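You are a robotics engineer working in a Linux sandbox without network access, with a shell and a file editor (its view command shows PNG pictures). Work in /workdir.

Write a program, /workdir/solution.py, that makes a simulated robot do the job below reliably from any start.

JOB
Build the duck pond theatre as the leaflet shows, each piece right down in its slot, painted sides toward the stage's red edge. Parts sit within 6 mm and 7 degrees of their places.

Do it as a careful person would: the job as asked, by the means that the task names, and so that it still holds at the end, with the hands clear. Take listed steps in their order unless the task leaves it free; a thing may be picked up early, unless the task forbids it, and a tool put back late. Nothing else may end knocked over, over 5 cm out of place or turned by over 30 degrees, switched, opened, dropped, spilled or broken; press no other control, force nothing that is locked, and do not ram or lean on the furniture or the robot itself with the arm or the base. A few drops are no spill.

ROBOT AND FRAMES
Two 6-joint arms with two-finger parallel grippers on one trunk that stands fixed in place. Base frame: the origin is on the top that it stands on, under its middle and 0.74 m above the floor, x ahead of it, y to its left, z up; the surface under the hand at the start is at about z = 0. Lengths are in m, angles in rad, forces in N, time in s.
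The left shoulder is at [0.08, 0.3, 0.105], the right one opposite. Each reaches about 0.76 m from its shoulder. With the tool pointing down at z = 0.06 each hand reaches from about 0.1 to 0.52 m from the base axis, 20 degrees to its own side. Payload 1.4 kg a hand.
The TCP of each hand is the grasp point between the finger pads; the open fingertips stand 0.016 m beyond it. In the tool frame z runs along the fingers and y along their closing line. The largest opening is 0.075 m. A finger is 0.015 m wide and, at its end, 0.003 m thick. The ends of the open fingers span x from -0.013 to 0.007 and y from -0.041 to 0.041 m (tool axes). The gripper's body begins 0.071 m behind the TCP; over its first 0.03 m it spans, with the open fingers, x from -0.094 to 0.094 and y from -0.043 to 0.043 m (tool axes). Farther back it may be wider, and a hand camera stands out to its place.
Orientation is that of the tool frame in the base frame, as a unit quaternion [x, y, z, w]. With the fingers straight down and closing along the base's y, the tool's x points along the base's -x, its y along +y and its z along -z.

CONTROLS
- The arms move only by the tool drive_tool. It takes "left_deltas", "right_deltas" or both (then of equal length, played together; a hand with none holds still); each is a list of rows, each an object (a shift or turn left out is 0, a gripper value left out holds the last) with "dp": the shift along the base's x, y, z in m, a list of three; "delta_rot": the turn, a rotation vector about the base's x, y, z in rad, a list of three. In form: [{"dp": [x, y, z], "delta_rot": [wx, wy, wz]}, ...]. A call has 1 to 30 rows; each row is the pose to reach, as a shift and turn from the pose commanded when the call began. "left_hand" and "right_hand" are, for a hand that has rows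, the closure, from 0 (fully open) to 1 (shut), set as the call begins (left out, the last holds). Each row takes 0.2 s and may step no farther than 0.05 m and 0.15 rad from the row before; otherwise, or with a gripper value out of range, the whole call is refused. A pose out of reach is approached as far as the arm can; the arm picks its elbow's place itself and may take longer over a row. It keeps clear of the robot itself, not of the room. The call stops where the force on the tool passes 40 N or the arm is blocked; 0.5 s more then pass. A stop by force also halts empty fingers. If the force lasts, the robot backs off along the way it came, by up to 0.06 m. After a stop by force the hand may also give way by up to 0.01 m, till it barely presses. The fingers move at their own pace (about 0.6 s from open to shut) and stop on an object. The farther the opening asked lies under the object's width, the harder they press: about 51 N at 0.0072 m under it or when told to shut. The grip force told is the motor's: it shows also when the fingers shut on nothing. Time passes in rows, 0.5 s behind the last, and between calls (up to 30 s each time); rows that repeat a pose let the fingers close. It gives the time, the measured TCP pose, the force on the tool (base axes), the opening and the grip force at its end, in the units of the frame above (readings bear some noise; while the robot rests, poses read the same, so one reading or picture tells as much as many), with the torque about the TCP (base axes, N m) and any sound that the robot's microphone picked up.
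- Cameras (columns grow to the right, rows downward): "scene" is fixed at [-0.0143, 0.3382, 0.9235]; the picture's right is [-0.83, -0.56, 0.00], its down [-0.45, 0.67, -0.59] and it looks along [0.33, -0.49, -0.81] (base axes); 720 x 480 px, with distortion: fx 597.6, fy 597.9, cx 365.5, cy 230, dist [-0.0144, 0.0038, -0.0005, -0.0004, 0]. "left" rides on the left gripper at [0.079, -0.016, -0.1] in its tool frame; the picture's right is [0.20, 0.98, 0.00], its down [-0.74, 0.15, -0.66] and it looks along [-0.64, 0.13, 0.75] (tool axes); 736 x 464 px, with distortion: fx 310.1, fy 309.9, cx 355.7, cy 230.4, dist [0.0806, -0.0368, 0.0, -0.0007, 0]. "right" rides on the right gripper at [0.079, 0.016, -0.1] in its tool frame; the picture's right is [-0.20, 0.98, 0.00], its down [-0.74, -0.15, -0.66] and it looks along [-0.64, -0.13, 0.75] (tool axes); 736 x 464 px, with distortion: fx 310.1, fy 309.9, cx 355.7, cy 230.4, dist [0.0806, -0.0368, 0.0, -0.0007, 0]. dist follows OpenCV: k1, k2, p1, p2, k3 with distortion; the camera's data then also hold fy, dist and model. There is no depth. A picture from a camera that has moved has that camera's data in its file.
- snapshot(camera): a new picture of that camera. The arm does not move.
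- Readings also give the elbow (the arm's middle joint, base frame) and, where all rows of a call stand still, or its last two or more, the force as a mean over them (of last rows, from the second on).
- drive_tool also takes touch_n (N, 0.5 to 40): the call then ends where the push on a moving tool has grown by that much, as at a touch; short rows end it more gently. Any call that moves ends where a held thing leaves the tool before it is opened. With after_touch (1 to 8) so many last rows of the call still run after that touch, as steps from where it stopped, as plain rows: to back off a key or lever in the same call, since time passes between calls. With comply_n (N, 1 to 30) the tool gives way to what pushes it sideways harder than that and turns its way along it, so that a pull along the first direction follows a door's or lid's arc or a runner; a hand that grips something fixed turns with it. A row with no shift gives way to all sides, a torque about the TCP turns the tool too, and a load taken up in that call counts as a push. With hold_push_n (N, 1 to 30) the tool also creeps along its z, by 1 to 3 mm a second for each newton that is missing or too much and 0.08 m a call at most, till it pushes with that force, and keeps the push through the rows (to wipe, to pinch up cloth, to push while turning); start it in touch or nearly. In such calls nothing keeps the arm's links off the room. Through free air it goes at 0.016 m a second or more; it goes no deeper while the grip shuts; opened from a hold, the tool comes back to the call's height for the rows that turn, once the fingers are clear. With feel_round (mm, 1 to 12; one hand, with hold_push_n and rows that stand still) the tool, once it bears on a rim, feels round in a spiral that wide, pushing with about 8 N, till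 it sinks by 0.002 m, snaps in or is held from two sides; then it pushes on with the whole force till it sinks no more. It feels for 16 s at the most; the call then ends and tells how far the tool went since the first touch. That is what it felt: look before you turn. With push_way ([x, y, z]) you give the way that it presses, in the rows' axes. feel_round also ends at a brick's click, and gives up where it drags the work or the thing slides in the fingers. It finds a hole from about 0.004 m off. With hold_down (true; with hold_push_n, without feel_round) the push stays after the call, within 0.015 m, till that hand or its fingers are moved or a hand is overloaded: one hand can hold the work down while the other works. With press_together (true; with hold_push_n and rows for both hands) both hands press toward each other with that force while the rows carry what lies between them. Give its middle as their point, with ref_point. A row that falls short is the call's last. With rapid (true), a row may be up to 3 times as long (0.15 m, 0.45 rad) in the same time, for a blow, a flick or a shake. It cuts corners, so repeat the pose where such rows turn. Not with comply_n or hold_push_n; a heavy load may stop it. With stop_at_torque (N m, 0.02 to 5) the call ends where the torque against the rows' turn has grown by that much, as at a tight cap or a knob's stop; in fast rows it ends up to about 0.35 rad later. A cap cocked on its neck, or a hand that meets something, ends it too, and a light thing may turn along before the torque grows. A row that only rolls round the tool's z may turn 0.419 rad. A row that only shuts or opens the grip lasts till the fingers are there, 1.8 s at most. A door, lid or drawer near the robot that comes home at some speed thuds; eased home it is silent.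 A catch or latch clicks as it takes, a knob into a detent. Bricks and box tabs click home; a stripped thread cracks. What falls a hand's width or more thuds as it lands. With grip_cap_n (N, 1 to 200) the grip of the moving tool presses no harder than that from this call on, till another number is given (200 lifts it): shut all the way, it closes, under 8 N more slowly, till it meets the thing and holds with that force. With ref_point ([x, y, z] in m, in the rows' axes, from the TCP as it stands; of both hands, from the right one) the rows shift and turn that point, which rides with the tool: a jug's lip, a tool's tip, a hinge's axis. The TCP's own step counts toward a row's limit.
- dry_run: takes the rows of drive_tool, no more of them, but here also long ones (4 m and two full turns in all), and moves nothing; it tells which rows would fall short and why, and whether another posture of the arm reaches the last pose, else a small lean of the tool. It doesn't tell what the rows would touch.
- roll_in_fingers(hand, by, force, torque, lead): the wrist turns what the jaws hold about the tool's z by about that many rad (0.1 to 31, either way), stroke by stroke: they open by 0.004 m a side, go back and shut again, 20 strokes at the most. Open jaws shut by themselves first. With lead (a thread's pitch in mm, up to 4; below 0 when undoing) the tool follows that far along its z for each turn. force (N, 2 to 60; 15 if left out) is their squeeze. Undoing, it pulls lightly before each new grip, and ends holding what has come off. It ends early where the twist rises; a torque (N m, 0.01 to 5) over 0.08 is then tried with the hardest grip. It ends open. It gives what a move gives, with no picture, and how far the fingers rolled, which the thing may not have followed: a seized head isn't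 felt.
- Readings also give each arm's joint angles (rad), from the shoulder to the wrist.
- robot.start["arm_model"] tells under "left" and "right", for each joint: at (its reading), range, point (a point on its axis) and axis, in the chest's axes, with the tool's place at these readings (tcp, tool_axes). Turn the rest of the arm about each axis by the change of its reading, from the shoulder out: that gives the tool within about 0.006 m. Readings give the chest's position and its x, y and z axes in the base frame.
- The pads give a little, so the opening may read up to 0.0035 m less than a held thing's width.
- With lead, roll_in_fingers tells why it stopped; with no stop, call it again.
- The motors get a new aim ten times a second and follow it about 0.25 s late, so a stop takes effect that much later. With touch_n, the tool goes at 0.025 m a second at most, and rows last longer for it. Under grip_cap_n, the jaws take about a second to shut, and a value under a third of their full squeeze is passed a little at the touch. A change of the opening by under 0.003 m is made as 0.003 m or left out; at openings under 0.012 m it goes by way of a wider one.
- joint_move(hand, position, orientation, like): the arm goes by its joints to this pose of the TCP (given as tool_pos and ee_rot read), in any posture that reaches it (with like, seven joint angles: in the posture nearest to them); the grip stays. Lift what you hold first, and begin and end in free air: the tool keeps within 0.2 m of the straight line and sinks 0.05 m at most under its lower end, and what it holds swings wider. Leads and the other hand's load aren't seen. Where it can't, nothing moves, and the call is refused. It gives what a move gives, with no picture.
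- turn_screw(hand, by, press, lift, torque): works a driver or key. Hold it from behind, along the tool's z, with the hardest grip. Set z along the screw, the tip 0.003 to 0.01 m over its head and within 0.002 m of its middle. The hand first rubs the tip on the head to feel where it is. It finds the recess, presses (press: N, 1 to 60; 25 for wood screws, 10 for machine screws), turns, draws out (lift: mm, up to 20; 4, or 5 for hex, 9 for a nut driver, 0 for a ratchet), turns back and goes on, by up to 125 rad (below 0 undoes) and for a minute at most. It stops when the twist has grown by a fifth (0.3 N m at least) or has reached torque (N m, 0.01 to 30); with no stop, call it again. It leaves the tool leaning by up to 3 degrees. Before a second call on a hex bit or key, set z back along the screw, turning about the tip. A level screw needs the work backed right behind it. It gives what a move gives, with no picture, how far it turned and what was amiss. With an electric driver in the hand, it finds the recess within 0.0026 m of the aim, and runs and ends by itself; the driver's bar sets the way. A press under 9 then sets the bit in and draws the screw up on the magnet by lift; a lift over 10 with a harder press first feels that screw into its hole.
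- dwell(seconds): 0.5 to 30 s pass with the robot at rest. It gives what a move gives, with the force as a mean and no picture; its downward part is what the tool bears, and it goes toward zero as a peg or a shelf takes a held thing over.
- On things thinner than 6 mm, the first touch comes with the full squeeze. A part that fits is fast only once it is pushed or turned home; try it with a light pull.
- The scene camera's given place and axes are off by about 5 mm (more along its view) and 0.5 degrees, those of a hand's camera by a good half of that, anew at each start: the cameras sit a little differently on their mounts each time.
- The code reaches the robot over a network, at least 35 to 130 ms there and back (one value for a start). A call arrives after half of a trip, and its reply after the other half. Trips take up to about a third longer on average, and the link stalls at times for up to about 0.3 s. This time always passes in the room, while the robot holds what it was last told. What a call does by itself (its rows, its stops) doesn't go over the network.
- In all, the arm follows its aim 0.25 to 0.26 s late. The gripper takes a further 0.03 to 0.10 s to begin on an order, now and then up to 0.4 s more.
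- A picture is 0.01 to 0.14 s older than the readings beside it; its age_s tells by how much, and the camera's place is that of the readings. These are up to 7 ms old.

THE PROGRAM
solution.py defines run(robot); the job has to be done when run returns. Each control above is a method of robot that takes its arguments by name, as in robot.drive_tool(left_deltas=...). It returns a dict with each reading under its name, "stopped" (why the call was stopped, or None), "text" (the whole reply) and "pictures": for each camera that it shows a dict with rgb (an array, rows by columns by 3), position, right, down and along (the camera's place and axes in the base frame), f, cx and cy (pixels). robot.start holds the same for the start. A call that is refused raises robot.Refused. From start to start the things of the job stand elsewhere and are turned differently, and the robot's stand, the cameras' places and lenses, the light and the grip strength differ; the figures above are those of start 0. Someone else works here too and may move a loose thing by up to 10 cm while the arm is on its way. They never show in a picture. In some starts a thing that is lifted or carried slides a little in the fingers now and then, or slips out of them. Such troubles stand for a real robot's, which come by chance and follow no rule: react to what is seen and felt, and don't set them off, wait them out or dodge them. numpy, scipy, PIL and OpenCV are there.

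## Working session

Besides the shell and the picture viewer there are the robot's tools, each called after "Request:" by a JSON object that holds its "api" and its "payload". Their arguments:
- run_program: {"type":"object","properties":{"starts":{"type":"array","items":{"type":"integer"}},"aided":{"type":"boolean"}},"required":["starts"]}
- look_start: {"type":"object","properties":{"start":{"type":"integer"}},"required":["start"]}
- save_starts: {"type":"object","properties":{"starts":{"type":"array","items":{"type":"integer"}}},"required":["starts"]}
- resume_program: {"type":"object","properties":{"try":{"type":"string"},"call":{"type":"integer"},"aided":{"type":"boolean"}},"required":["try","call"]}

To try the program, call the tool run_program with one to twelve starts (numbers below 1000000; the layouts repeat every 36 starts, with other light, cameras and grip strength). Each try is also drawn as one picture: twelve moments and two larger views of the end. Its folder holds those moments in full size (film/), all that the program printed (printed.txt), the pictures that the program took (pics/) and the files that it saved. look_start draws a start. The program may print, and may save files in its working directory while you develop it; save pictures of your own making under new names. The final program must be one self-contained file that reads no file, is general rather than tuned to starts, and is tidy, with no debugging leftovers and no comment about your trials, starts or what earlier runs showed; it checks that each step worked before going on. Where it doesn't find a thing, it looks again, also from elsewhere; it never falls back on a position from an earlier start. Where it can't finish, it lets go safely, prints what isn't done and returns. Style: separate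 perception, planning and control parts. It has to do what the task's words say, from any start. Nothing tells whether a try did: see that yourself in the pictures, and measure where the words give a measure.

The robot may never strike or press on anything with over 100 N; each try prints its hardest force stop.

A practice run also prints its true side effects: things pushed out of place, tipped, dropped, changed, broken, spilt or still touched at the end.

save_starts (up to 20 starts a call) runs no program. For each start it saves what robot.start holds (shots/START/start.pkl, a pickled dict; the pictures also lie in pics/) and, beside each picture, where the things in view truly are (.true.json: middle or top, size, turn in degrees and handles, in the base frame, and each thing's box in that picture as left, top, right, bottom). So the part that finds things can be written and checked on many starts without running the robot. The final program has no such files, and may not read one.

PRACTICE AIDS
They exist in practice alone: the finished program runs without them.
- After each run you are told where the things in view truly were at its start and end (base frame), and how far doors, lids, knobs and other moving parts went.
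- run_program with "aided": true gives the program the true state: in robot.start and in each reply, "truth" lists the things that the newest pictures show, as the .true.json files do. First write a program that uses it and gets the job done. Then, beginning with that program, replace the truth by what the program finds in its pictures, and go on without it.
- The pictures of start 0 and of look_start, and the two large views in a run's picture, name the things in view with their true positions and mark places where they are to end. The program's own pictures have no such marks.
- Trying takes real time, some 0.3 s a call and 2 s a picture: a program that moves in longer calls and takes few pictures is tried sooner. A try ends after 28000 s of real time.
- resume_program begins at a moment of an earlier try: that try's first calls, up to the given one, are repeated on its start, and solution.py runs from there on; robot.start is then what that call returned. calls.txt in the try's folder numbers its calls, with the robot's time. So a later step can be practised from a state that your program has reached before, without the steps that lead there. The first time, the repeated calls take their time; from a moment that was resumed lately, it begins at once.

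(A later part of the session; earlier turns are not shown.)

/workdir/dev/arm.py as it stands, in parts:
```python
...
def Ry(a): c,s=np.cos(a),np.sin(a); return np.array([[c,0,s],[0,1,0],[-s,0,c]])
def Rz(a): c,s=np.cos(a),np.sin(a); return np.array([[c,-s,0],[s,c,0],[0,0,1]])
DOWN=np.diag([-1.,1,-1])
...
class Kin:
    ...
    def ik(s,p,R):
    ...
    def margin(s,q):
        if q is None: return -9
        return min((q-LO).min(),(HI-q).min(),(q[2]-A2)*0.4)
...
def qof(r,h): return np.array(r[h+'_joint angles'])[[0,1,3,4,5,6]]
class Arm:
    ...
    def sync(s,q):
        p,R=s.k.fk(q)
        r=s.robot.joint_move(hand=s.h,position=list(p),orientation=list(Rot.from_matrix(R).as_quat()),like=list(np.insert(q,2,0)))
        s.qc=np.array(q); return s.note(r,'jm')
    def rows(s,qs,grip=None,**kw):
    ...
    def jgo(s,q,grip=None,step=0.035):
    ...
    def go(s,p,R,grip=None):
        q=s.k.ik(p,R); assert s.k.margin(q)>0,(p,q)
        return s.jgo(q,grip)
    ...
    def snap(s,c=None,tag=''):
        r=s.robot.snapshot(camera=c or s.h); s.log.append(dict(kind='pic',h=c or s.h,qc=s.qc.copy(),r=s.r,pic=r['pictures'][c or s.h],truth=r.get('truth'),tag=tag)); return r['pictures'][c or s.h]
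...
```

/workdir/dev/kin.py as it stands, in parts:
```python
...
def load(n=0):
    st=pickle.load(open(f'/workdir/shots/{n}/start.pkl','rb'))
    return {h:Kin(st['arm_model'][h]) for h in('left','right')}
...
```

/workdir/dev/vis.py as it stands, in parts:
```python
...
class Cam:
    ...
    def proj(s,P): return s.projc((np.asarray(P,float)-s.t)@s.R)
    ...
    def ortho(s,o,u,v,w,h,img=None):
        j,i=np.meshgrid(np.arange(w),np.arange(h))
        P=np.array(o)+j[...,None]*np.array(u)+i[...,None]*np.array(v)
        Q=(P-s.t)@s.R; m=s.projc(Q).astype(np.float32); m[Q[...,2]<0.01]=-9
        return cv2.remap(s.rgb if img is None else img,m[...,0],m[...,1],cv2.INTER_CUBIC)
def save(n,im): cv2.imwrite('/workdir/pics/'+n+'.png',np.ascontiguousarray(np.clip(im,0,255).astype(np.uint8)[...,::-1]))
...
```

Request:
{"api": "run_program", "payload": {"starts": [0]}}

```text
start 0: the program ran to its end; ended at 45 s after 48 calls; force stops 0; side effects: none; picture: runs/005_start0/film.png
truly, at the start (base frame, m): sky flat middle [0.459, 0.107, 0.088], turned -90.0 degrees; hill flat middle [0.459, -0.427, 0.056], turned -90.0 degrees; apple tree middle [0.389, 0.162, 0.073], turned -90.0 degrees; cherry tree middle [0.389, 0.052, 0.073], turned -90.0 degrees; long wave strip middle [0.389, -0.427, 0.032], turned -90.0 degrees; mother duck middle [0.319, 0.161, 0.046], turned -90.0 degrees; duckling middle [0.319, 0.046, 0.034], turned -90.0 degrees; duckling middle [0.319, -0.364, 0.034], turned -90.0 degrees; short wave strip middle [0.254, 0.107, 0.026], turned -90.0 degrees; reed clump middle [0.319, -0.435, 0.046], turned -90.0 degrees; reed clump middle [0.319, -0.5, 0.046], turned -90.0 degrees; card sun middle [0.196, 0.107, 0.059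], turned -90.0 degrees; curtain pillar middle [0.254, -0.382, 0.087], turned -90.0 degrees; curtain pillar middle [0.254, -0.472, 0.087], turned -90.0 degrees; star arch middle [0.439, -0.16, 0.029], turned -90.0 degrees
truly, at the end (base frame, m): sky flat middle [0.459, 0.107, 0.088], turned -90.0 degrees; hill flat middle [0.459, -0.427, 0.056], turned -90.0 degrees; apple tree middle [0.389, 0.162, 0.073], turned -90.0 degrees; cherry tree middle [0.389, 0.052, 0.073], turned -90.0 degrees; mother duck middle [0.319, 0.161, 0.046], turned -90.0 degrees; duckling middle [0.319, 0.046, 0.034], turned -90.0 degrees; duckling middle [0.319, -0.364, 0.034], turned -90.0 degrees; short wave strip middle [0.254, 0.107, 0.026], turned -90.0 degrees; reed clump middle [0.319, -0.435, 0.046], turned -90.0 degrees; reed clump middle [0.319, -0.5, 0.046], turned -90.0 degrees; card sun middle [0.196, 0.107, 0.059], turned -90.0 degrees; curtain pillar middle [0.254, -0.382, 0.087], turned -90.0 degrees; curtain pillar middle [0.254, -0.472, 0.087], turned -90.0 degrees; star arch middle [0.439, -0.16, 0.029], turned -90.0 degrees; theatre stage middle [0.277, -0.16, 0.019], turned -90.0 degrees; theatre board middle [0.324, -0.16, 0.03], turned -90.0 degrees
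2 0.0139 0.02   0.0166] [-0.0075 -0.0037 -0.0092] [-0.2, 0.8, -0.4] 24.0
0.000 [0.0075 0.0148 0.0172 0.0129 0.017  0.0076] [-0.0062 -0.0044 -0.0087] [0.4, 0.6, -1.6] 24.8
-0.004 [0.0025 0.0058 0.0152 0.0069 0.013  0.0076] [-0.004  -0.0041 -0.0059] [0.2, 0.9, -2.2] 25.6
-0.008 [-0.0045  0.0038  0.0122  0.0039  0.008  -0.0004] [-0.0019 -0.0036 -0.0046] [0.1, 0.0, -1.1] 26.3
-0.012 [-0.0065  0.0028  0.0082 -0.0011  0.003  -0.0064] [ 0.     -0.0023 -0.0026] [0.5, 0.5, -1.9] 27.1
-0.016 [-0.0115 -0.0042  0.0052 -0.0081 -0.003  -0.0064] [ 0.0024 -0.0018  0.    ] [0.4, 0.2, -2.1] 27.9
-0.020 [-0.0185 -0.0062  0.0002 -0.0101 -0.009  -0.0134] [ 0.0047 -0.0016  0.0025] [0.7, 0.3, -1.4] 28.6
-0.024 [-0.0185 -0.0082 -0.0128 -0.0101 -0.011  -0.0164] [0.0071 0.     0.0057] [-0.8, 0.9, -1.2] 29.5
-0.028 [-0.0205 -0.0102 -0.0138 -0.0141 -0.015  -0.0184] [0.008  0.0008 0.0071] [-0.3, 0.4, -1.2] 30.3
-0.032 [-0.0215 -0.0172 -0.0158 -0.0191 -0.016  -0.0214] [0.0097 0.0012 0.0094] [0.3, -0.4, -0.4] 31.1
-0.036 [-0.0275 -0.0242 -0.0158 -0.0261 -0.02   -0.0254] [0.0116 0.0009 0.0119] [-0.4, 0.9, -1.9] 31.9
-0.040 [-0.0345 -0.0252 -0.0228 -0.0261 -0.029  -0.0324] [0.0137 0.0012 0.0142] [-0.4, -0.1, -0.6] 32.7
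-0.036 [-0.0325 -0.0252 -0.0228 -0.0261 -0.029  -0.0324] [0.0135 0.0021 0.0144] [0.2, -0.6, -1.0] 33.4
-0.032 [-0.0325 -0.0252 -0.0228 -0.0261 -0.029  -0.0324] [0.0136 0.0019 0.0144] [0.8, 0.3, -0.6] 34.2
-0.028 [-0.0285 -0.0242 -0.0228 -0.0261 -0.029  -0.0324] [0.0132 0.0025 0.0142] [-0.1, -1.1, -0.5] 35.0
-0.024 [-0.0285 -0.0252 -0.0228 -0.0261 -0.029  -0.0324] [0.013  0.0026 0.0141] [1.1, 0.4, -0.5] 35.7
-0.020 [-0.0285 -0.0242 -0.0228 -0.0261 -0.029  -0.0284] [0.0127 0.0026 0.014 ] [0.3, -0.5, 0.1] 36.5
-0.016 [-0.0205 -0.0242 -0.0228 -0.0261 -0.025  -0.0274] [0.0115 0.0041 0.0138] [0.2, -1.0, 0.5] 37.2
-0.012 [-0.0185 -0.0242 -0.0228 -0.0211 -0.025  -0.0214] [0.0102 0.0035 0.0135] [0.4, -0.2, 0.9] 38.0
-0.008 [-0.0135 -0.0242 -0.0158 -0.0211 -0.018  -0.0134] [0.008  0.0034 0.0116] [0.3, -1.0, 0.8] 38.8
-0.004 [-0.0135 -0.0132 -0.0158 -0.0121 -0.016  -0.0134] [0.0067 0.0025 0.0081] [0.1, -1.2, -0.1] 39.5
-0.000 [-0.0085 -0.0112 -0.0158 -0.0081 -0.011  -0.0134] [0.0057 0.0027 0.0076] [1.5, -1.2, 1.0] 40.3
[-0.0085 -0.0112 -0.0158 -0.0081 -0.011  -0.0134] [0.0055 0.0026 0.0074] [0.1, 0.0, -0.2]
[-0.0065 -0.0112 -0.0138 -0.0081 -0.011  -0.0134] [0.0054 0.0025 0.0073] [1.9, 0.0, 0.6]
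[-0.0065 -0.0112 -0.0138 -0.0081 -0.011  -0.0134] [0.0053 0.0025 0.0071] [-0.6, -0.9, 0.6]
```

```bash
cd /workdir/runs/005_start0; cat printed.txt | head -52; python3 -c "
import pickle,sys; sys.path.insert(0,'/workdir/dev')
from arm import *
np.set_printoptions(precision=4,suppress=True,linewidth=160)
L=pickle.load(open('log.pkl','rb')); k=Kin('right')
for e in L[3:24]:
    r=e['r']; q=k.ik(r['right_tool_pos'],Rot.from_quat(r['right_ee_rot']).as_matrix()); print(q-e['qc'], qof(r,'right')-q)
"
```

```text
[-1.2197  0.3101  1.1356  1.4648  1.012  -0.3531]
time_s: 1.0
left_tool_pos: [0.3977, 0.2944, 0.1145]
left_ee_rot: [-0.004, 1.0, -0.006, -0.005]
left_force: [-0.2, -0.1, 0.7]
left_moment: [-0.03, -0.02, -0.01]
left_finger_gap: 0.0749
left_gripper_force: 0.1
left_joint angles: [0.009, 0.44, 0.0, 1.33, 1.382, 1.559, 0.016]
left_elbow: [0.1919, 0.2991, 0.3438]
right_tool_pos: [0.2398, -0.6116, 0.214]
right_ee_rot: [0.349, 0.897, 0.078, 0.26]
right_force: [-0.8, 1.0, 0.8]
right_moment: [-0.16, 0.04, -0.04]
right_finger_gap: 0.0749
right_gripper_force: 0.1
right_joint angles: [-1.225, 0.312, 0.0, 1.136, 1.443, 1.075, -0.417]
right_elbow: [0.094, -0.3951, 0.3559]
chest position: [0.0001, -0.0001, 0.1048]
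chest axes: [[1.0, 0.0, 0.0], [0.0, 1.0, -0.0001], [0.0, 0.0001, 1.0]]
[-0.0053  0.0019  0.0004 -0.0218  0.063  -0.0639] [-0.0102 -0.0116 -0.006 ]
[ 0.4845 -0.1438  1.9288  1.1621  1.219  -1.0516] [ 0.0045 -0.0102 -0.0158  0.0139  0.02    0.0216]
0.000 [ 0.0045 -0.0102 -0.0088  0.0129  0.011   0.0116] [-0.0013 -0.0011  0.0045] [0.1, 0.1, 2.0] 9.4
0.004 [ 0.0045 -0.0102 -0.0068  0.0129  0.011   0.0096] [-0.0015 -0.0013  0.0038] [-0.6, 0.4, 0.8] 10.1
0.008 [ 0.0045 -0.0062 -0.0038  0.0129  0.011   0.0096] [-0.0023 -0.0014  0.0017] [-0.6, -0.4, 1.8] 10.9
0.012 [ 0.0095 -0.0042  0.0002  0.0129  0.011   0.0116] [-0.0035 -0.0009  0.0003] [0.7, -0.1, 1.7] 11.7
0.016 [ 0.0115 -0.0012  0.0032  0.0129  0.011   0.0116] [-0.0045 -0.0012 -0.0013] [-0.3, -1.2, 1.7] 12.4
0.020 [0.0115 0.0128 0.0032 0.0159 0.011  0.0116] [-0.0053 -0.0016 -0.0048] [-0.1, 0.1, 1.4] 13.3
0.024 [0.0195 0.0148 0.0072 0.0179 0.015  0.0146] [-0.0076 -0.0005 -0.0062] [-0.3, -0.9, 0.8] 14.1
0.028 [0.0255 0.0148 0.0172 0.0179 0.02   0.0256] [-0.01   -0.0013 -0.0083] [0.8, -0.3, 1.3] 14.8
0.032 [0.0265 0.0168 0.0222 0.0199 0.024  0.0256] [-0.0114 -0.0024 -0.0105] [0.3, -0.2, 1.4] 15.6
0.036 [0.0325 0.0218 0.0242 0.0269 0.027  0.0256] [-0.0138 -0.003  -0.0126] [-0.1, -1.0, 0.6] 16.4
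0.040 [0.0355 0.0248 0.0292 0.0299 0.031  0.0336] [-0.0164 -0.0037 -0.0149] [-0.2, -0.1, 0.8] 17.1
0.036 [0.0325 0.0288 0.0292 0.0319 0.031  0.0336] [-0.0162 -0.0047 -0.0156] [-1.0, 0.6, -0.1] 17.9
0.032 [0.0325 0.0268 0.0292 0.0319 0.031  0.0336] [-0.0162 -0.0046 -0.0155] [-0.7, -0.5, -0.8] 18.7
0.028 [0.0305 0.0268 0.0292 0.0319 0.031  0.0336] [-0.0158 -0.005  -0.0154] [0.4, -0.8, -0.1] 19.4
0.024 [0.0305 0.0268 0.0292 0.0319 0.031  0.0336] [-0.0157 -0.005  -0.0153] [-1.0, -0.1, -0.3] 20.2
0.020 [0.0255 0.0268 0.0292 0.0299 0.031  0.0326] [-0.0149 -0.0057 -0.0152] [0.1, 0.7, -1.2] 21.0
0.016 [0.0255 0.0268 0.0292 0.0279 0.029  0.0266] [-0.014  -0.0054 -0.0149] [0.5, 0.7, -0.9] 21.7
0.012 [0.0195 0.0268 0.0262 0.0249 0.027  0.0256] [-0.012  -0.0053 -0.0141] [-0.3, 0.5, -1.0] 22.5
0.008 [0.0145 0.0238 0.0242 0.0199 0.024  0.0186] [-0.0097 -0.0051 -0.0128] [0.2, -0.3, -1.0] 23.3
0.004 [0.0125 0.0148 0.0192 0.0139 0.02   0.0166] [-0.0075 -0.0037 -0.0092] [-0.2, 0.8, -0.4] 24.0
0.000 [0.0075 0.0148 0.0172 0.0129 0.017  0.0076] [-0.0062 -0.0044 -0.0087] [0.4, 0.6, -1.6] 24.8
-0.004 [0.0025 0.0058 0.0152 0.0069 0.013  0.0076] [-0.004  -0.0041 -0.0059] [0.2, 0.9, -2.2] 25.6
-0.008 [-0.0045  0.0038  0.0122  0.0039  0.008  -0.0004] [-0.0019 -0.0036 -0.0046] [0.1, 0.0, -1.1] 26.3
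-0.012 [-0.0065  0.0028  0.0082 -0.0011  0.003  -0.0064] [ 0.     -0.0023 -0.0026] [0.5, 0.5, -1.9] 27.1
-0.016 [-0.0115 -0.0042  0.0052 -0.0081 -0.003  -0.0064] [ 0.0024 -0.0018  0.    ] [0.4, 0.2, -2.1] 27.9
-0.020 [-0.0185 -0.0062  0.0002 -0.0101 -0.009  -0.0134] [ 0.0047 -0.0016  0.0025] [0.7, 0.3, -1.4] 28.6
-0.024 [-0.0185 -0.0082 -0.0128 -0.0101 -0.011  -0.0164] [0.0071 0.     0.0057] [-0.8, 0.9, -1.2] 29.5
-0.028 [-0.0205 -0.0102 -0.0138 -0.0141 -0.015  -0.0184] [0.008  0.0008 0.0071] [-0.3, 0.4, -1.2] 30.3
-0.032 [-0.0215 -0.0172 -0.0158 -0.0191 -0.016  -0.0214] [0.0097 0.0012 0.0094] [0.3, -0.4, -0.4] 31.1
-0.036 [-0.0275 -0.0242 -0.0158 -0.0261 -0.02   -0.0254] [0.0116 0.0009 0.0119] [-0.4, 0.9, -1.9] 31.9
[ 0.0047 -0.0089 -0.0164  0.0144  0.0208  0.0232] [-0.0002 -0.0013  0.0005 -0.0006 -0.0007 -0.0016]
[ 0.0051 -0.0119 -0.0078  0.0108  0.0116  0.0127] [-0.0007  0.0017 -0.001   0.0021 -0.0006 -0.0011]
[ 0.0012 -0.0153 -0.0098  0.0061  0.0081  0.0084] [-0.0007  0.0011 -0.001   0.0027 -0.0011 -0.0028]
[-0.0028 -0.0142 -0.0106  0.0029  0.0023  0.003 ] [-0.0008 -0.     -0.0013  0.002   0.0007 -0.0014]
[-0.0026 -0.0157 -0.0117 -0.0005 -0.0015 -0.0022] [ 0.0001 -0.0005 -0.0002  0.0013  0.0005  0.0018]
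[-0.0054 -0.016  -0.0132 -0.0025 -0.0048 -0.005 ] [ 0.0009 -0.0012  0.0004 -0.0006 -0.0002  0.0006]
[-0.009  -0.0082 -0.0148 -0.0043 -0.0083 -0.0086] [ 0.0005  0.001  -0.0021  0.0002 -0.0007  0.0002]
[-0.0025 -0.0097 -0.0161 -0.0061 -0.0083 -0.0081] [-0.002   0.0005 -0.0007 -0.     -0.0007 -0.0013]
[-0.0026 -0.0126 -0.0135 -0.0082 -0.008  -0.0029] [ 0.0001 -0.0006  0.0027 -0.002  -0.      0.0005]
[-0.0049 -0.0166 -0.0094 -0.0134 -0.0076 -0.0052] [-0.0007  0.0014 -0.0004  0.0013 -0.0004 -0.0012]
[-0.0043 -0.0148 -0.0109 -0.0098 -0.0091 -0.0118] [ 0.0008  0.0006 -0.0009  0.0007  0.0001  0.0014]
[-0.0033 -0.0161 -0.0085 -0.0115 -0.0086 -0.0057] [-0.0012  0.001  -0.0023  0.0014 -0.0004 -0.0007]
[-0.0039 -0.0087 -0.0048 -0.0051 -0.0059 -0.0043] [ 0.0004  0.0015 -0.0021  0.0009  0.0009  0.0019]
[ 0.0004 -0.0046 -0.0013 -0.0008 -0.0019  0.    ] [ 0.0001 -0.0006 -0.0015  0.0007  0.0009  0.0016]
[ 0.0034 -0.0004  0.0021  0.003   0.0041  0.0059] [-0.0009 -0.0008 -0.0009  0.0008 -0.0011 -0.0003]
[0.0072 0.0039 0.0054 0.0075 0.0081 0.0096] [-0.0007 -0.0011 -0.0002  0.0004 -0.0011 -0.0001]
[0.0052 0.0084 0.0087 0.0111 0.0094 0.0136] [ 0.0003 -0.0016  0.0005 -0.0013  0.0016 -0.001 ]
[0.0089 0.01   0.0137 0.0112 0.0132 0.0111] [ 0.0005  0.0008 -0.0005  0.0006 -0.0002 -0.0005]
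[0.0078 0.0139 0.0148 0.0113 0.0148 0.0141] [-0.0003  0.0009 -0.0007  0.0016  0.0002 -0.0005]
[0.0061 0.0155 0.0162 0.0111 0.0148 0.0085] [ 0.0003  0.0003 -0.0001  0.0008  0.0012  0.0021]
[0.0095 0.01   0.0154 0.0089 0.0168 0.0126] [-0.0011  0.0009 -0.0002  0.001  -0.0008 -0.    ]
```

```bash
cat > /workdir/solution.py <<'EOF'
import sys; sys.path.insert(0,'/workdir/dev')
from arm import *
np.set_printoptions(precision=4,suppress=True,linewidth=160)
def run(robot):
    log=[]; a=Arm(robot,'right',log); b=Arm(robot,'left',log)
    for x in (a,b):
        q=x.q.copy(); q[1]-=0.3; q[2]+=0.1; q[3]-=0.2; x.jgo(q); x.sync(q)
    # right hand level, pointing +y, left hand looks at it
    for g in (0,0.33,0.66,1.0,0):
        a.rows([a.qc]*3,g); b.rows([b.qc]*3,g); a.snap(tag='grip%g'%g); b.snap(tag='grip%g'%g)
    b.go([0.30,0.20,0.42],Rz(-1.2)@Ry(-0.9)@DOWN)
    for roll in (0,-1.5,1.5):
        a.go([0.36,-0.08,0.36],Rz(0.2)@Ry(-1.3)@DOWN@Rz(roll))
        b.snap(tag='see'); b.snap('scene')
    pickle.dump(log,open('log.pkl','wb'))
EOF
```

```text
(no output)
```

Request:
{"api": "run_program", "payload": {"starts": [0]}}

```text
start 0: the program crashed; ended at 18 s after 24 calls; force stops 0; side effects: none; picture: runs/006_start0/film.png
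truly, at the start (base frame, m): sky flat middle [0.459, 0.107, 0.088], turned -90.0 degrees; hill flat middle [0.459, -0.427, 0.056], turned -90.0 degrees; apple tree middle [0.389, 0.162, 0.073], turned -90.0 degrees; cherry tree middle [0.389, 0.052, 0.073], turned -90.0 degrees; long wave strip middle [0.389, -0.427, 0.032], turned -90.0 degrees; mother duck middle [0.319, 0.161, 0.046], turned -90.0 degrees; duckling middle [0.319, 0.046, 0.034], turned -90.0 degrees; duckling middle [0.319, -0.364, 0.034], turned -90.0 degrees; short wave strip middle [0.254, 0.107, 0.026], turned -90.0 degrees; reed clump middle [0.319, -0.435, 0.046], turned -90.0 degrees; reed clump middle [0.319, -0.5, 0.046], turned -90.0 degrees; card sun middle [0.196, 0.107, 0.059], turned -90.0 degrees; curtain pillar middle [0.254, -0.382, 0.087], turned -90.0 degrees; curtain pillar middle [0.254, -0.472, 0.087], turned -90.0 degrees; star arch middle [0.439, -0.16, 0.029], turned -90.0 degrees
truly, at the end (base frame, m): sky flat middle [0.459, 0.107, 0.088], turned -90.0 degrees; hill flat middle [0.459, -0.427, 0.056], turned -90.0 degrees; apple tree middle [0.389, 0.162, 0.073], turned -90.0 degrees; cherry tree middle [0.389, 0.052, 0.073], turned -90.0 degrees; long wave strip middle [0.389, -0.427, 0.032], turned -90.0 degrees; mother duck middle [0.319, 0.161, 0.046], turned -90.0 degrees; duckling middle [0.319, 0.046, 0.034], turned -90.0 degrees; duckling middle [0.319, -0.364, 0.034], turned -90.0 degrees; short wave strip middle [0.254, 0.107, 0.026], turned -90.0 degrees; reed clump middle [0.319, -0.435, 0.046], turned -90.0 degrees; reed clump middle [0.319, -0.5, 0.046], turned -90.0 degrees; card sun middle [0.196, 0.107, 0.059], turned -90.0 degrees; curtain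 pillar middle [0.254, -0.382, 0.087], turned -90.0 degrees; curtain pillar middle [0.254, -0.472, 0.087], turned -90.0 degrees; star arch middle [0.439, -0.16, 0.029], turned -90.0 degrees
Traceback (most recent call last):
  File "solution.py", line 11, in run
    b.go([0.30,0.20,0.42],Rz(-1.2)@Ry(-0.9)@DOWN)
    ~~~~^^^^^^^^^^^^^^^^^^^^^^^^^^^^^^^^^^^^^^^^^
  File "/workdir/dev/arm.py", line 77, in go
    q=s.k.ik(p,R); assert s.k.margin(q)>0,(p,q)
                          ^^^^^^^^^^^^^^^
AssertionError: ([0.3, 0.2, 0.42], None)
```

```bash
cd /workdir/dev; cat >> arm.py <<'EOF'
CAMT={'left':np.array([0.0787,-0.0165,-0.1]),'right':np.array([0.0787,0.0165,-0.1])}
def camR(h):
    s=1 if h=='left' else -1
    r=np.array([0.203*s,0.979,0]); al=np.array([-0.643,0.133*s,0.754]); 
    return Rot.from_matrix(np.c_[r,np.cross(al,r),al]).as_matrix()
EOF
python3 - <<'EOF'
from arm import *
np.set_printoptions(precision=3,suppress=True,linewidth=160)
k=Kin('left');kr=Kin('right')
for p in ([0.30,0.16,0.30],[0.28,0.14,0.33],[0.3,0.12,0.3]):
  for pit in (0.9,1.1):
    R=Rz(-1.2)@Ry(-pit)@DOWN; q=k.ik(p,R); print(p,pit,q,k.margin(q),p+R@CAMT['left'],R@camR('left')[:,2])
for roll in (0,-1.5,1.5):
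    R=Ry(-1.5)@DOWN@Rz(roll); q=kr.ik([0.45,-0.06,0.36],R); print(q,kr.margin(q))
EOF
cat > /workdir/solution.py <<'EOF'
import sys; sys.path.insert(0,'/workdir/dev')
from arm import *
np.set_printoptions(precision=4,suppress=True,linewidth=160)
def run(robot):
  log=[]
  try:
    a=Arm(robot,'right',log); b=Arm(robot,'left',log)
    for x in (a,b):
        q=x.q.copy(); q[1]-=0.3; q[2]+=0.1; q[3]-=0.2; x.jgo(q); x.sync(q)
    for g in (0,0.33,0.66,1.0,0):
        a.rows([a.qc]*3,g); b.rows([b.qc]*3,g); a.snap(tag='grip%g'%g); b.snap(tag='grip%g'%g)
    b.go([0.30,0.12,0.30],Rz(-1.3)@Ry(-1.0)@DOWN)
    for roll in (0,-1.5,1.5):
        a.go([0.44,-0.06,0.38],Ry(-1.5)@DOWN@Rz(roll))
        b.snap(tag='see'); b.snap('scene')
  finally:
    pickle.dump(log,open('log.pkl','wb'))
EOF
```

```text
[0.3, 0.16, 0.3] 0.9 [ 0.214 -0.253  1.485  1.301  0.859 -0.753] 0.235075958118943 [0.239 0.273 0.301] [ 0.483 -0.875  0.035]
[0.3, 0.16, 0.3] 1.1 [ 0.106 -0.377  1.696  1.089  0.657 -0.721] 0.4470340450518271 [0.239 0.27  0.275] [ 0.473 -0.85   0.231]
[0.28, 0.14, 0.33] 0.9 [ 0.338 -0.248  1.351  1.352  0.934 -0.628] 0.18387190498297756 [0.219 0.253 0.331] [ 0.483 -0.875  0.035]
[0.28, 0.14, 0.33] 1.1 [ 0.23  -0.399  1.593  1.11   0.745 -0.585] 0.4262222657669845 [0.219 0.25  0.305] [ 0.473 -0.85   0.231]
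[0.3, 0.12, 0.3] 0.9 [ 0.393 -0.244  1.503  1.166  0.97  -0.575] 0.3699822654324012 [0.239 0.233 0.301] [ 0.483 -0.875  0.035]
[0.3, 0.12, 0.3] 1.1 [ 0.303 -0.39   1.74   0.905  0.801 -0.516] 0.6000064617664473 [0.239 0.23  0.275] [ 0.473 -0.85   0.231]
[ 0.813 -0.035  1.629  0.08   2.381  0.075] 0.5555194644217606
[ 0.902  0.063  1.69  -0.068  2.469 -1.411] 0.5797406052507361
[ 0.718 -0.18   1.923 -0.079  2.287  1.562] 0.4972691193314591
```

Request:
{"api": "run_program", "payload": {"starts": [0]}}

```text
start 0: the program ran to its end; ended at 36 s after 36 calls; force stops 0; side effects: none; picture: runs/007_start0/film.png
truly, at the start (base frame, m): sky flat middle [0.459, 0.107, 0.088], turned -90.0 degrees; hill flat middle [0.459, -0.427, 0.056], turned -90.0 degrees; apple tree middle [0.389, 0.162, 0.073], turned -90.0 degrees; cherry tree middle [0.389, 0.052, 0.073], turned -90.0 degrees; long wave strip middle [0.389, -0.427, 0.032], turned -90.0 degrees; mother duck middle [0.319, 0.161, 0.046], turned -90.0 degrees; duckling middle [0.319, 0.046, 0.034], turned -90.0 degrees; duckling middle [0.319, -0.364, 0.034], turned -90.0 degrees; short wave strip middle [0.254, 0.107, 0.026], turned -90.0 degrees; reed clump middle [0.319, -0.435, 0.046], turned -90.0 degrees; reed clump middle [0.319, -0.5, 0.046], turned -90.0 degrees; card sun middle [0.196, 0.107, 0.059], turned -90.0 degrees; curtain pillar middle [0.254, -0.382, 0.087], turned -90.0 degrees; curtain pillar middle [0.254, -0.472, 0.087], turned -90.0 degrees; star arch middle [0.439, -0.16, 0.029], turned -90.0 degrees
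truly, at the end (base frame, m): sky flat middle [0.459, 0.107, 0.088], turned -90.0 degrees; hill flat middle [0.459, -0.427, 0.056], turned -90.0 degrees; cherry tree middle [0.389, 0.052, 0.073], turned -90.0 degrees; long wave strip middle [0.389, -0.427, 0.032], turned -90.0 degrees; mother duck middle [0.319, 0.161, 0.046], turned -90.0 degrees; duckling middle [0.319, 0.046, 0.034], turned -90.0 degrees; duckling middle [0.319, -0.364, 0.034], turned -90.0 degrees; short wave strip middle [0.254, 0.107, 0.026], turned -90.0 degrees; reed clump middle [0.319, -0.435, 0.046], turned -90.0 degrees; reed clump middle [0.319, -0.5, 0.046], turned -90.0 degrees; card sun middle [0.196, 0.107, 0.059], turned -90.0 degrees; curtain pillar middle [0.254, -0.382, 0.087], turned -90.0 degrees; curtain pillar middle [0.254, -0.472, 0.087], turned -90.0 degrees; star arch middle [0.439, -0.16, 0.029], turned -90.0 degrees; theatre leaflet middle [0.617, -0.215, 0.133], turned -90.0 degrees; theatre stage middle [0.277, -0.16, 0.019], turned -90.0 degrees
```

```bash
cd /workdir/dev; python3 - <<'EOF'
from vis import *
from arm import *
L=pickle.load(open('/workdir/runs/007_start0/log.pkl','rb'))
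P=[e for e in L if e['kind']=='pic' and e['tag']=='see']
S=[e for e in L if e['kind']=='pic' and e['h']=='scene']
save('a',np.vstack([np.hstack([p['pic']['rgb'][::-1,::-1],s['pic']['rgb'][:464]]) for p,s in zip(P,S)]))
P=[e for e in L if e['kind']=='pic' and e['tag'][:4]=='grip']
print([(e['h'],e['r'][e['h']+'_finger_gap']) for e in P])
save('b',np.vstack([np.hstack([P[i]['pic']['rgb'],P[i+1]['pic']['rgb']]) for i in (0,4,6)]))
EOF
```

```text
[('right', 0.0749), ('left', 0.0749), ('right', 0.0499), ('left', 0.0499), ('right', 0.0259), ('left', 0.0259), ('right', 0.0), ('left', 0.0), ('right', 0.0749), ('left', 0.0749)]
```

View /workdir/pics/a.png

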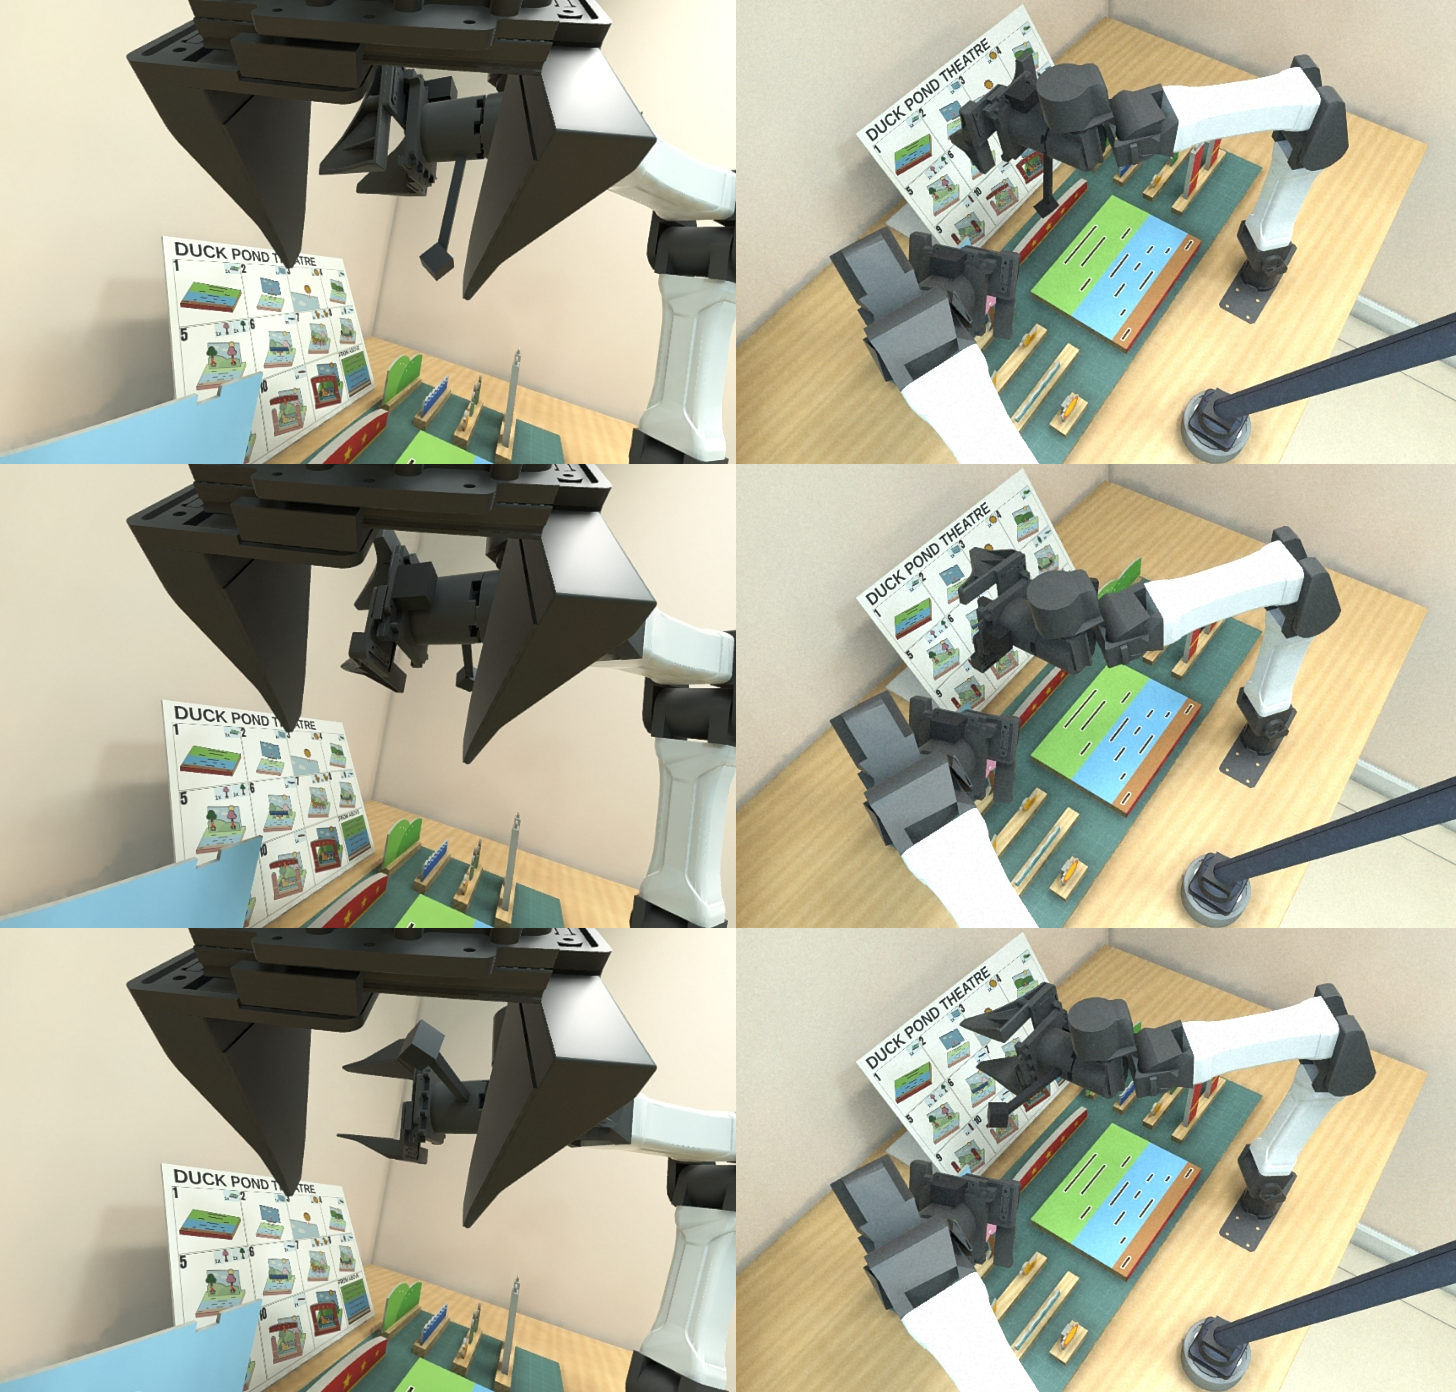

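View /workdir/pics/b.png

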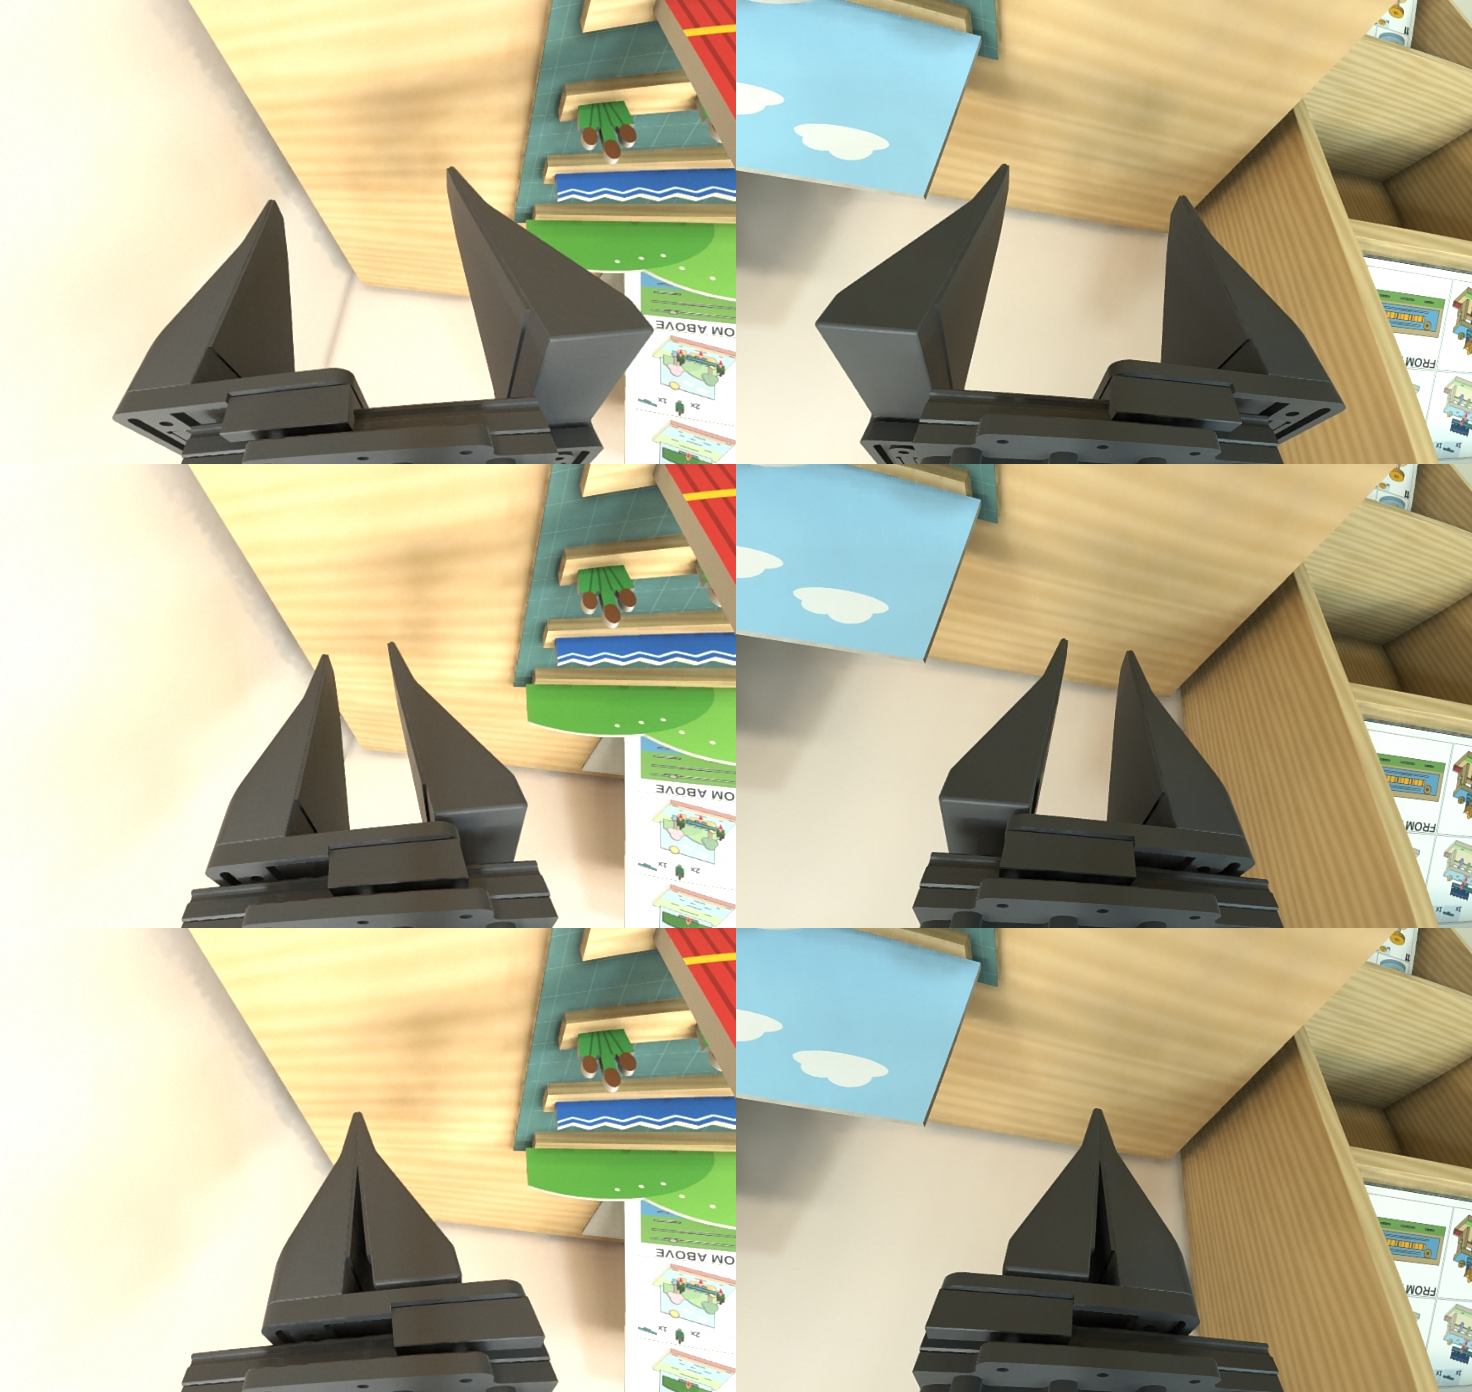

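```bash
cd /workdir/dev; python3 - <<'EOF'
from vis import *
from arm import *
from scipy.optimize import least_squares
np.set_printoptions(precision=4,suppress=True,linewidth=160)
L=pickle.load(open('/workdir/runs/007_start0/log.pkl','rb'))
P=[e for e in L if e['kind']=='pic' and e['tag'][:4]=='grip']
c=Cam(P[0]['pic']); c.t=CAMT['right']; c.R=camR('right')
g=[0.0749,0.0259,0]
for n,s,uv in [('tip+',1,[(452,167),(391,179),(358,185)]),('outer',1,[(653,329),(527,341),(461,350)]),('inner',1,[(551,339),(438,353),(374,357)]),('knee',1,[(633,295),(514,312),(454,318)]),
 ('tip-',-1,[(272,200),(325,191),(358,185)]),('carr',-1,[(113,418),(206,413),(262,405)]),('knee-',-1,[(162,334),(235,333),(283,323)]),('carr2',-1,[(352,370),(455,360),(516,352)]),('blk',-1,[(224,401),(328,389),(391,380)])]:
    f=lambda x:(c.proj([x+[0,s*gg/2,0] for gg in g])-uv).ravel()
    r=least_squares(f,[0,0,-0.03]); print(n,r.x,np.abs(r.fun).max())
S=[e for e in L if e['kind']=='pic' and e['tag']=='see']
out=[]
for e,v in zip(S,[(0,2),(1,2),(1,2)]):
    c=Cam(e['pic']); r=e['r']
    # right pose from previous drive
    i=[k for k,x in enumerate(L) if x is e][0]; r=[x for x in L[:i] if x['kind']=='dt'][-1]['r']
    p=np.array(r['right_tool_pos']); R=Rot.from_quat(r['right_ee_rot']).as_matrix()
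    o=p-0.15*R[:,v[0]]+0.05*R[:,2]
    im=c.ortho(o,-R[:,2]*.0005,R[:,v[0]]*.0005,600,600); out.append(im); print(R.T@(c.t-p))
save('a',np.hstack(out)*1.8)
EOF
```

```text
tip+ [0.0104 0.0036 0.0085] 1.0199397970232553
outer [ 0.0092  0.0265 -0.0639] 2.8643877546104477
inner [ 0.0096  0.0072 -0.0645] 4.219679664401156
knee [ 0.0107  0.0265 -0.057 ] 3.2786337646668358
tip- [0.0095 0.0027 0.0095] 1.7302651053540785
carr [ 0.0068 -0.0205 -0.0714] 2.4859179867676175
knee- [ 0.0044 -0.0213 -0.0488] 4.828121068480868
carr2 [ 0.0055  0.0378 -0.0647] 2.2632672930501485
blk [ 0.0112  0.0098 -0.0711] 2.5345353619513844
[ 0.0876  0.3007 -0.1778]
[-0.2887  0.1413 -0.1796]
[ 0.3038 -0.0705 -0.1865]
```

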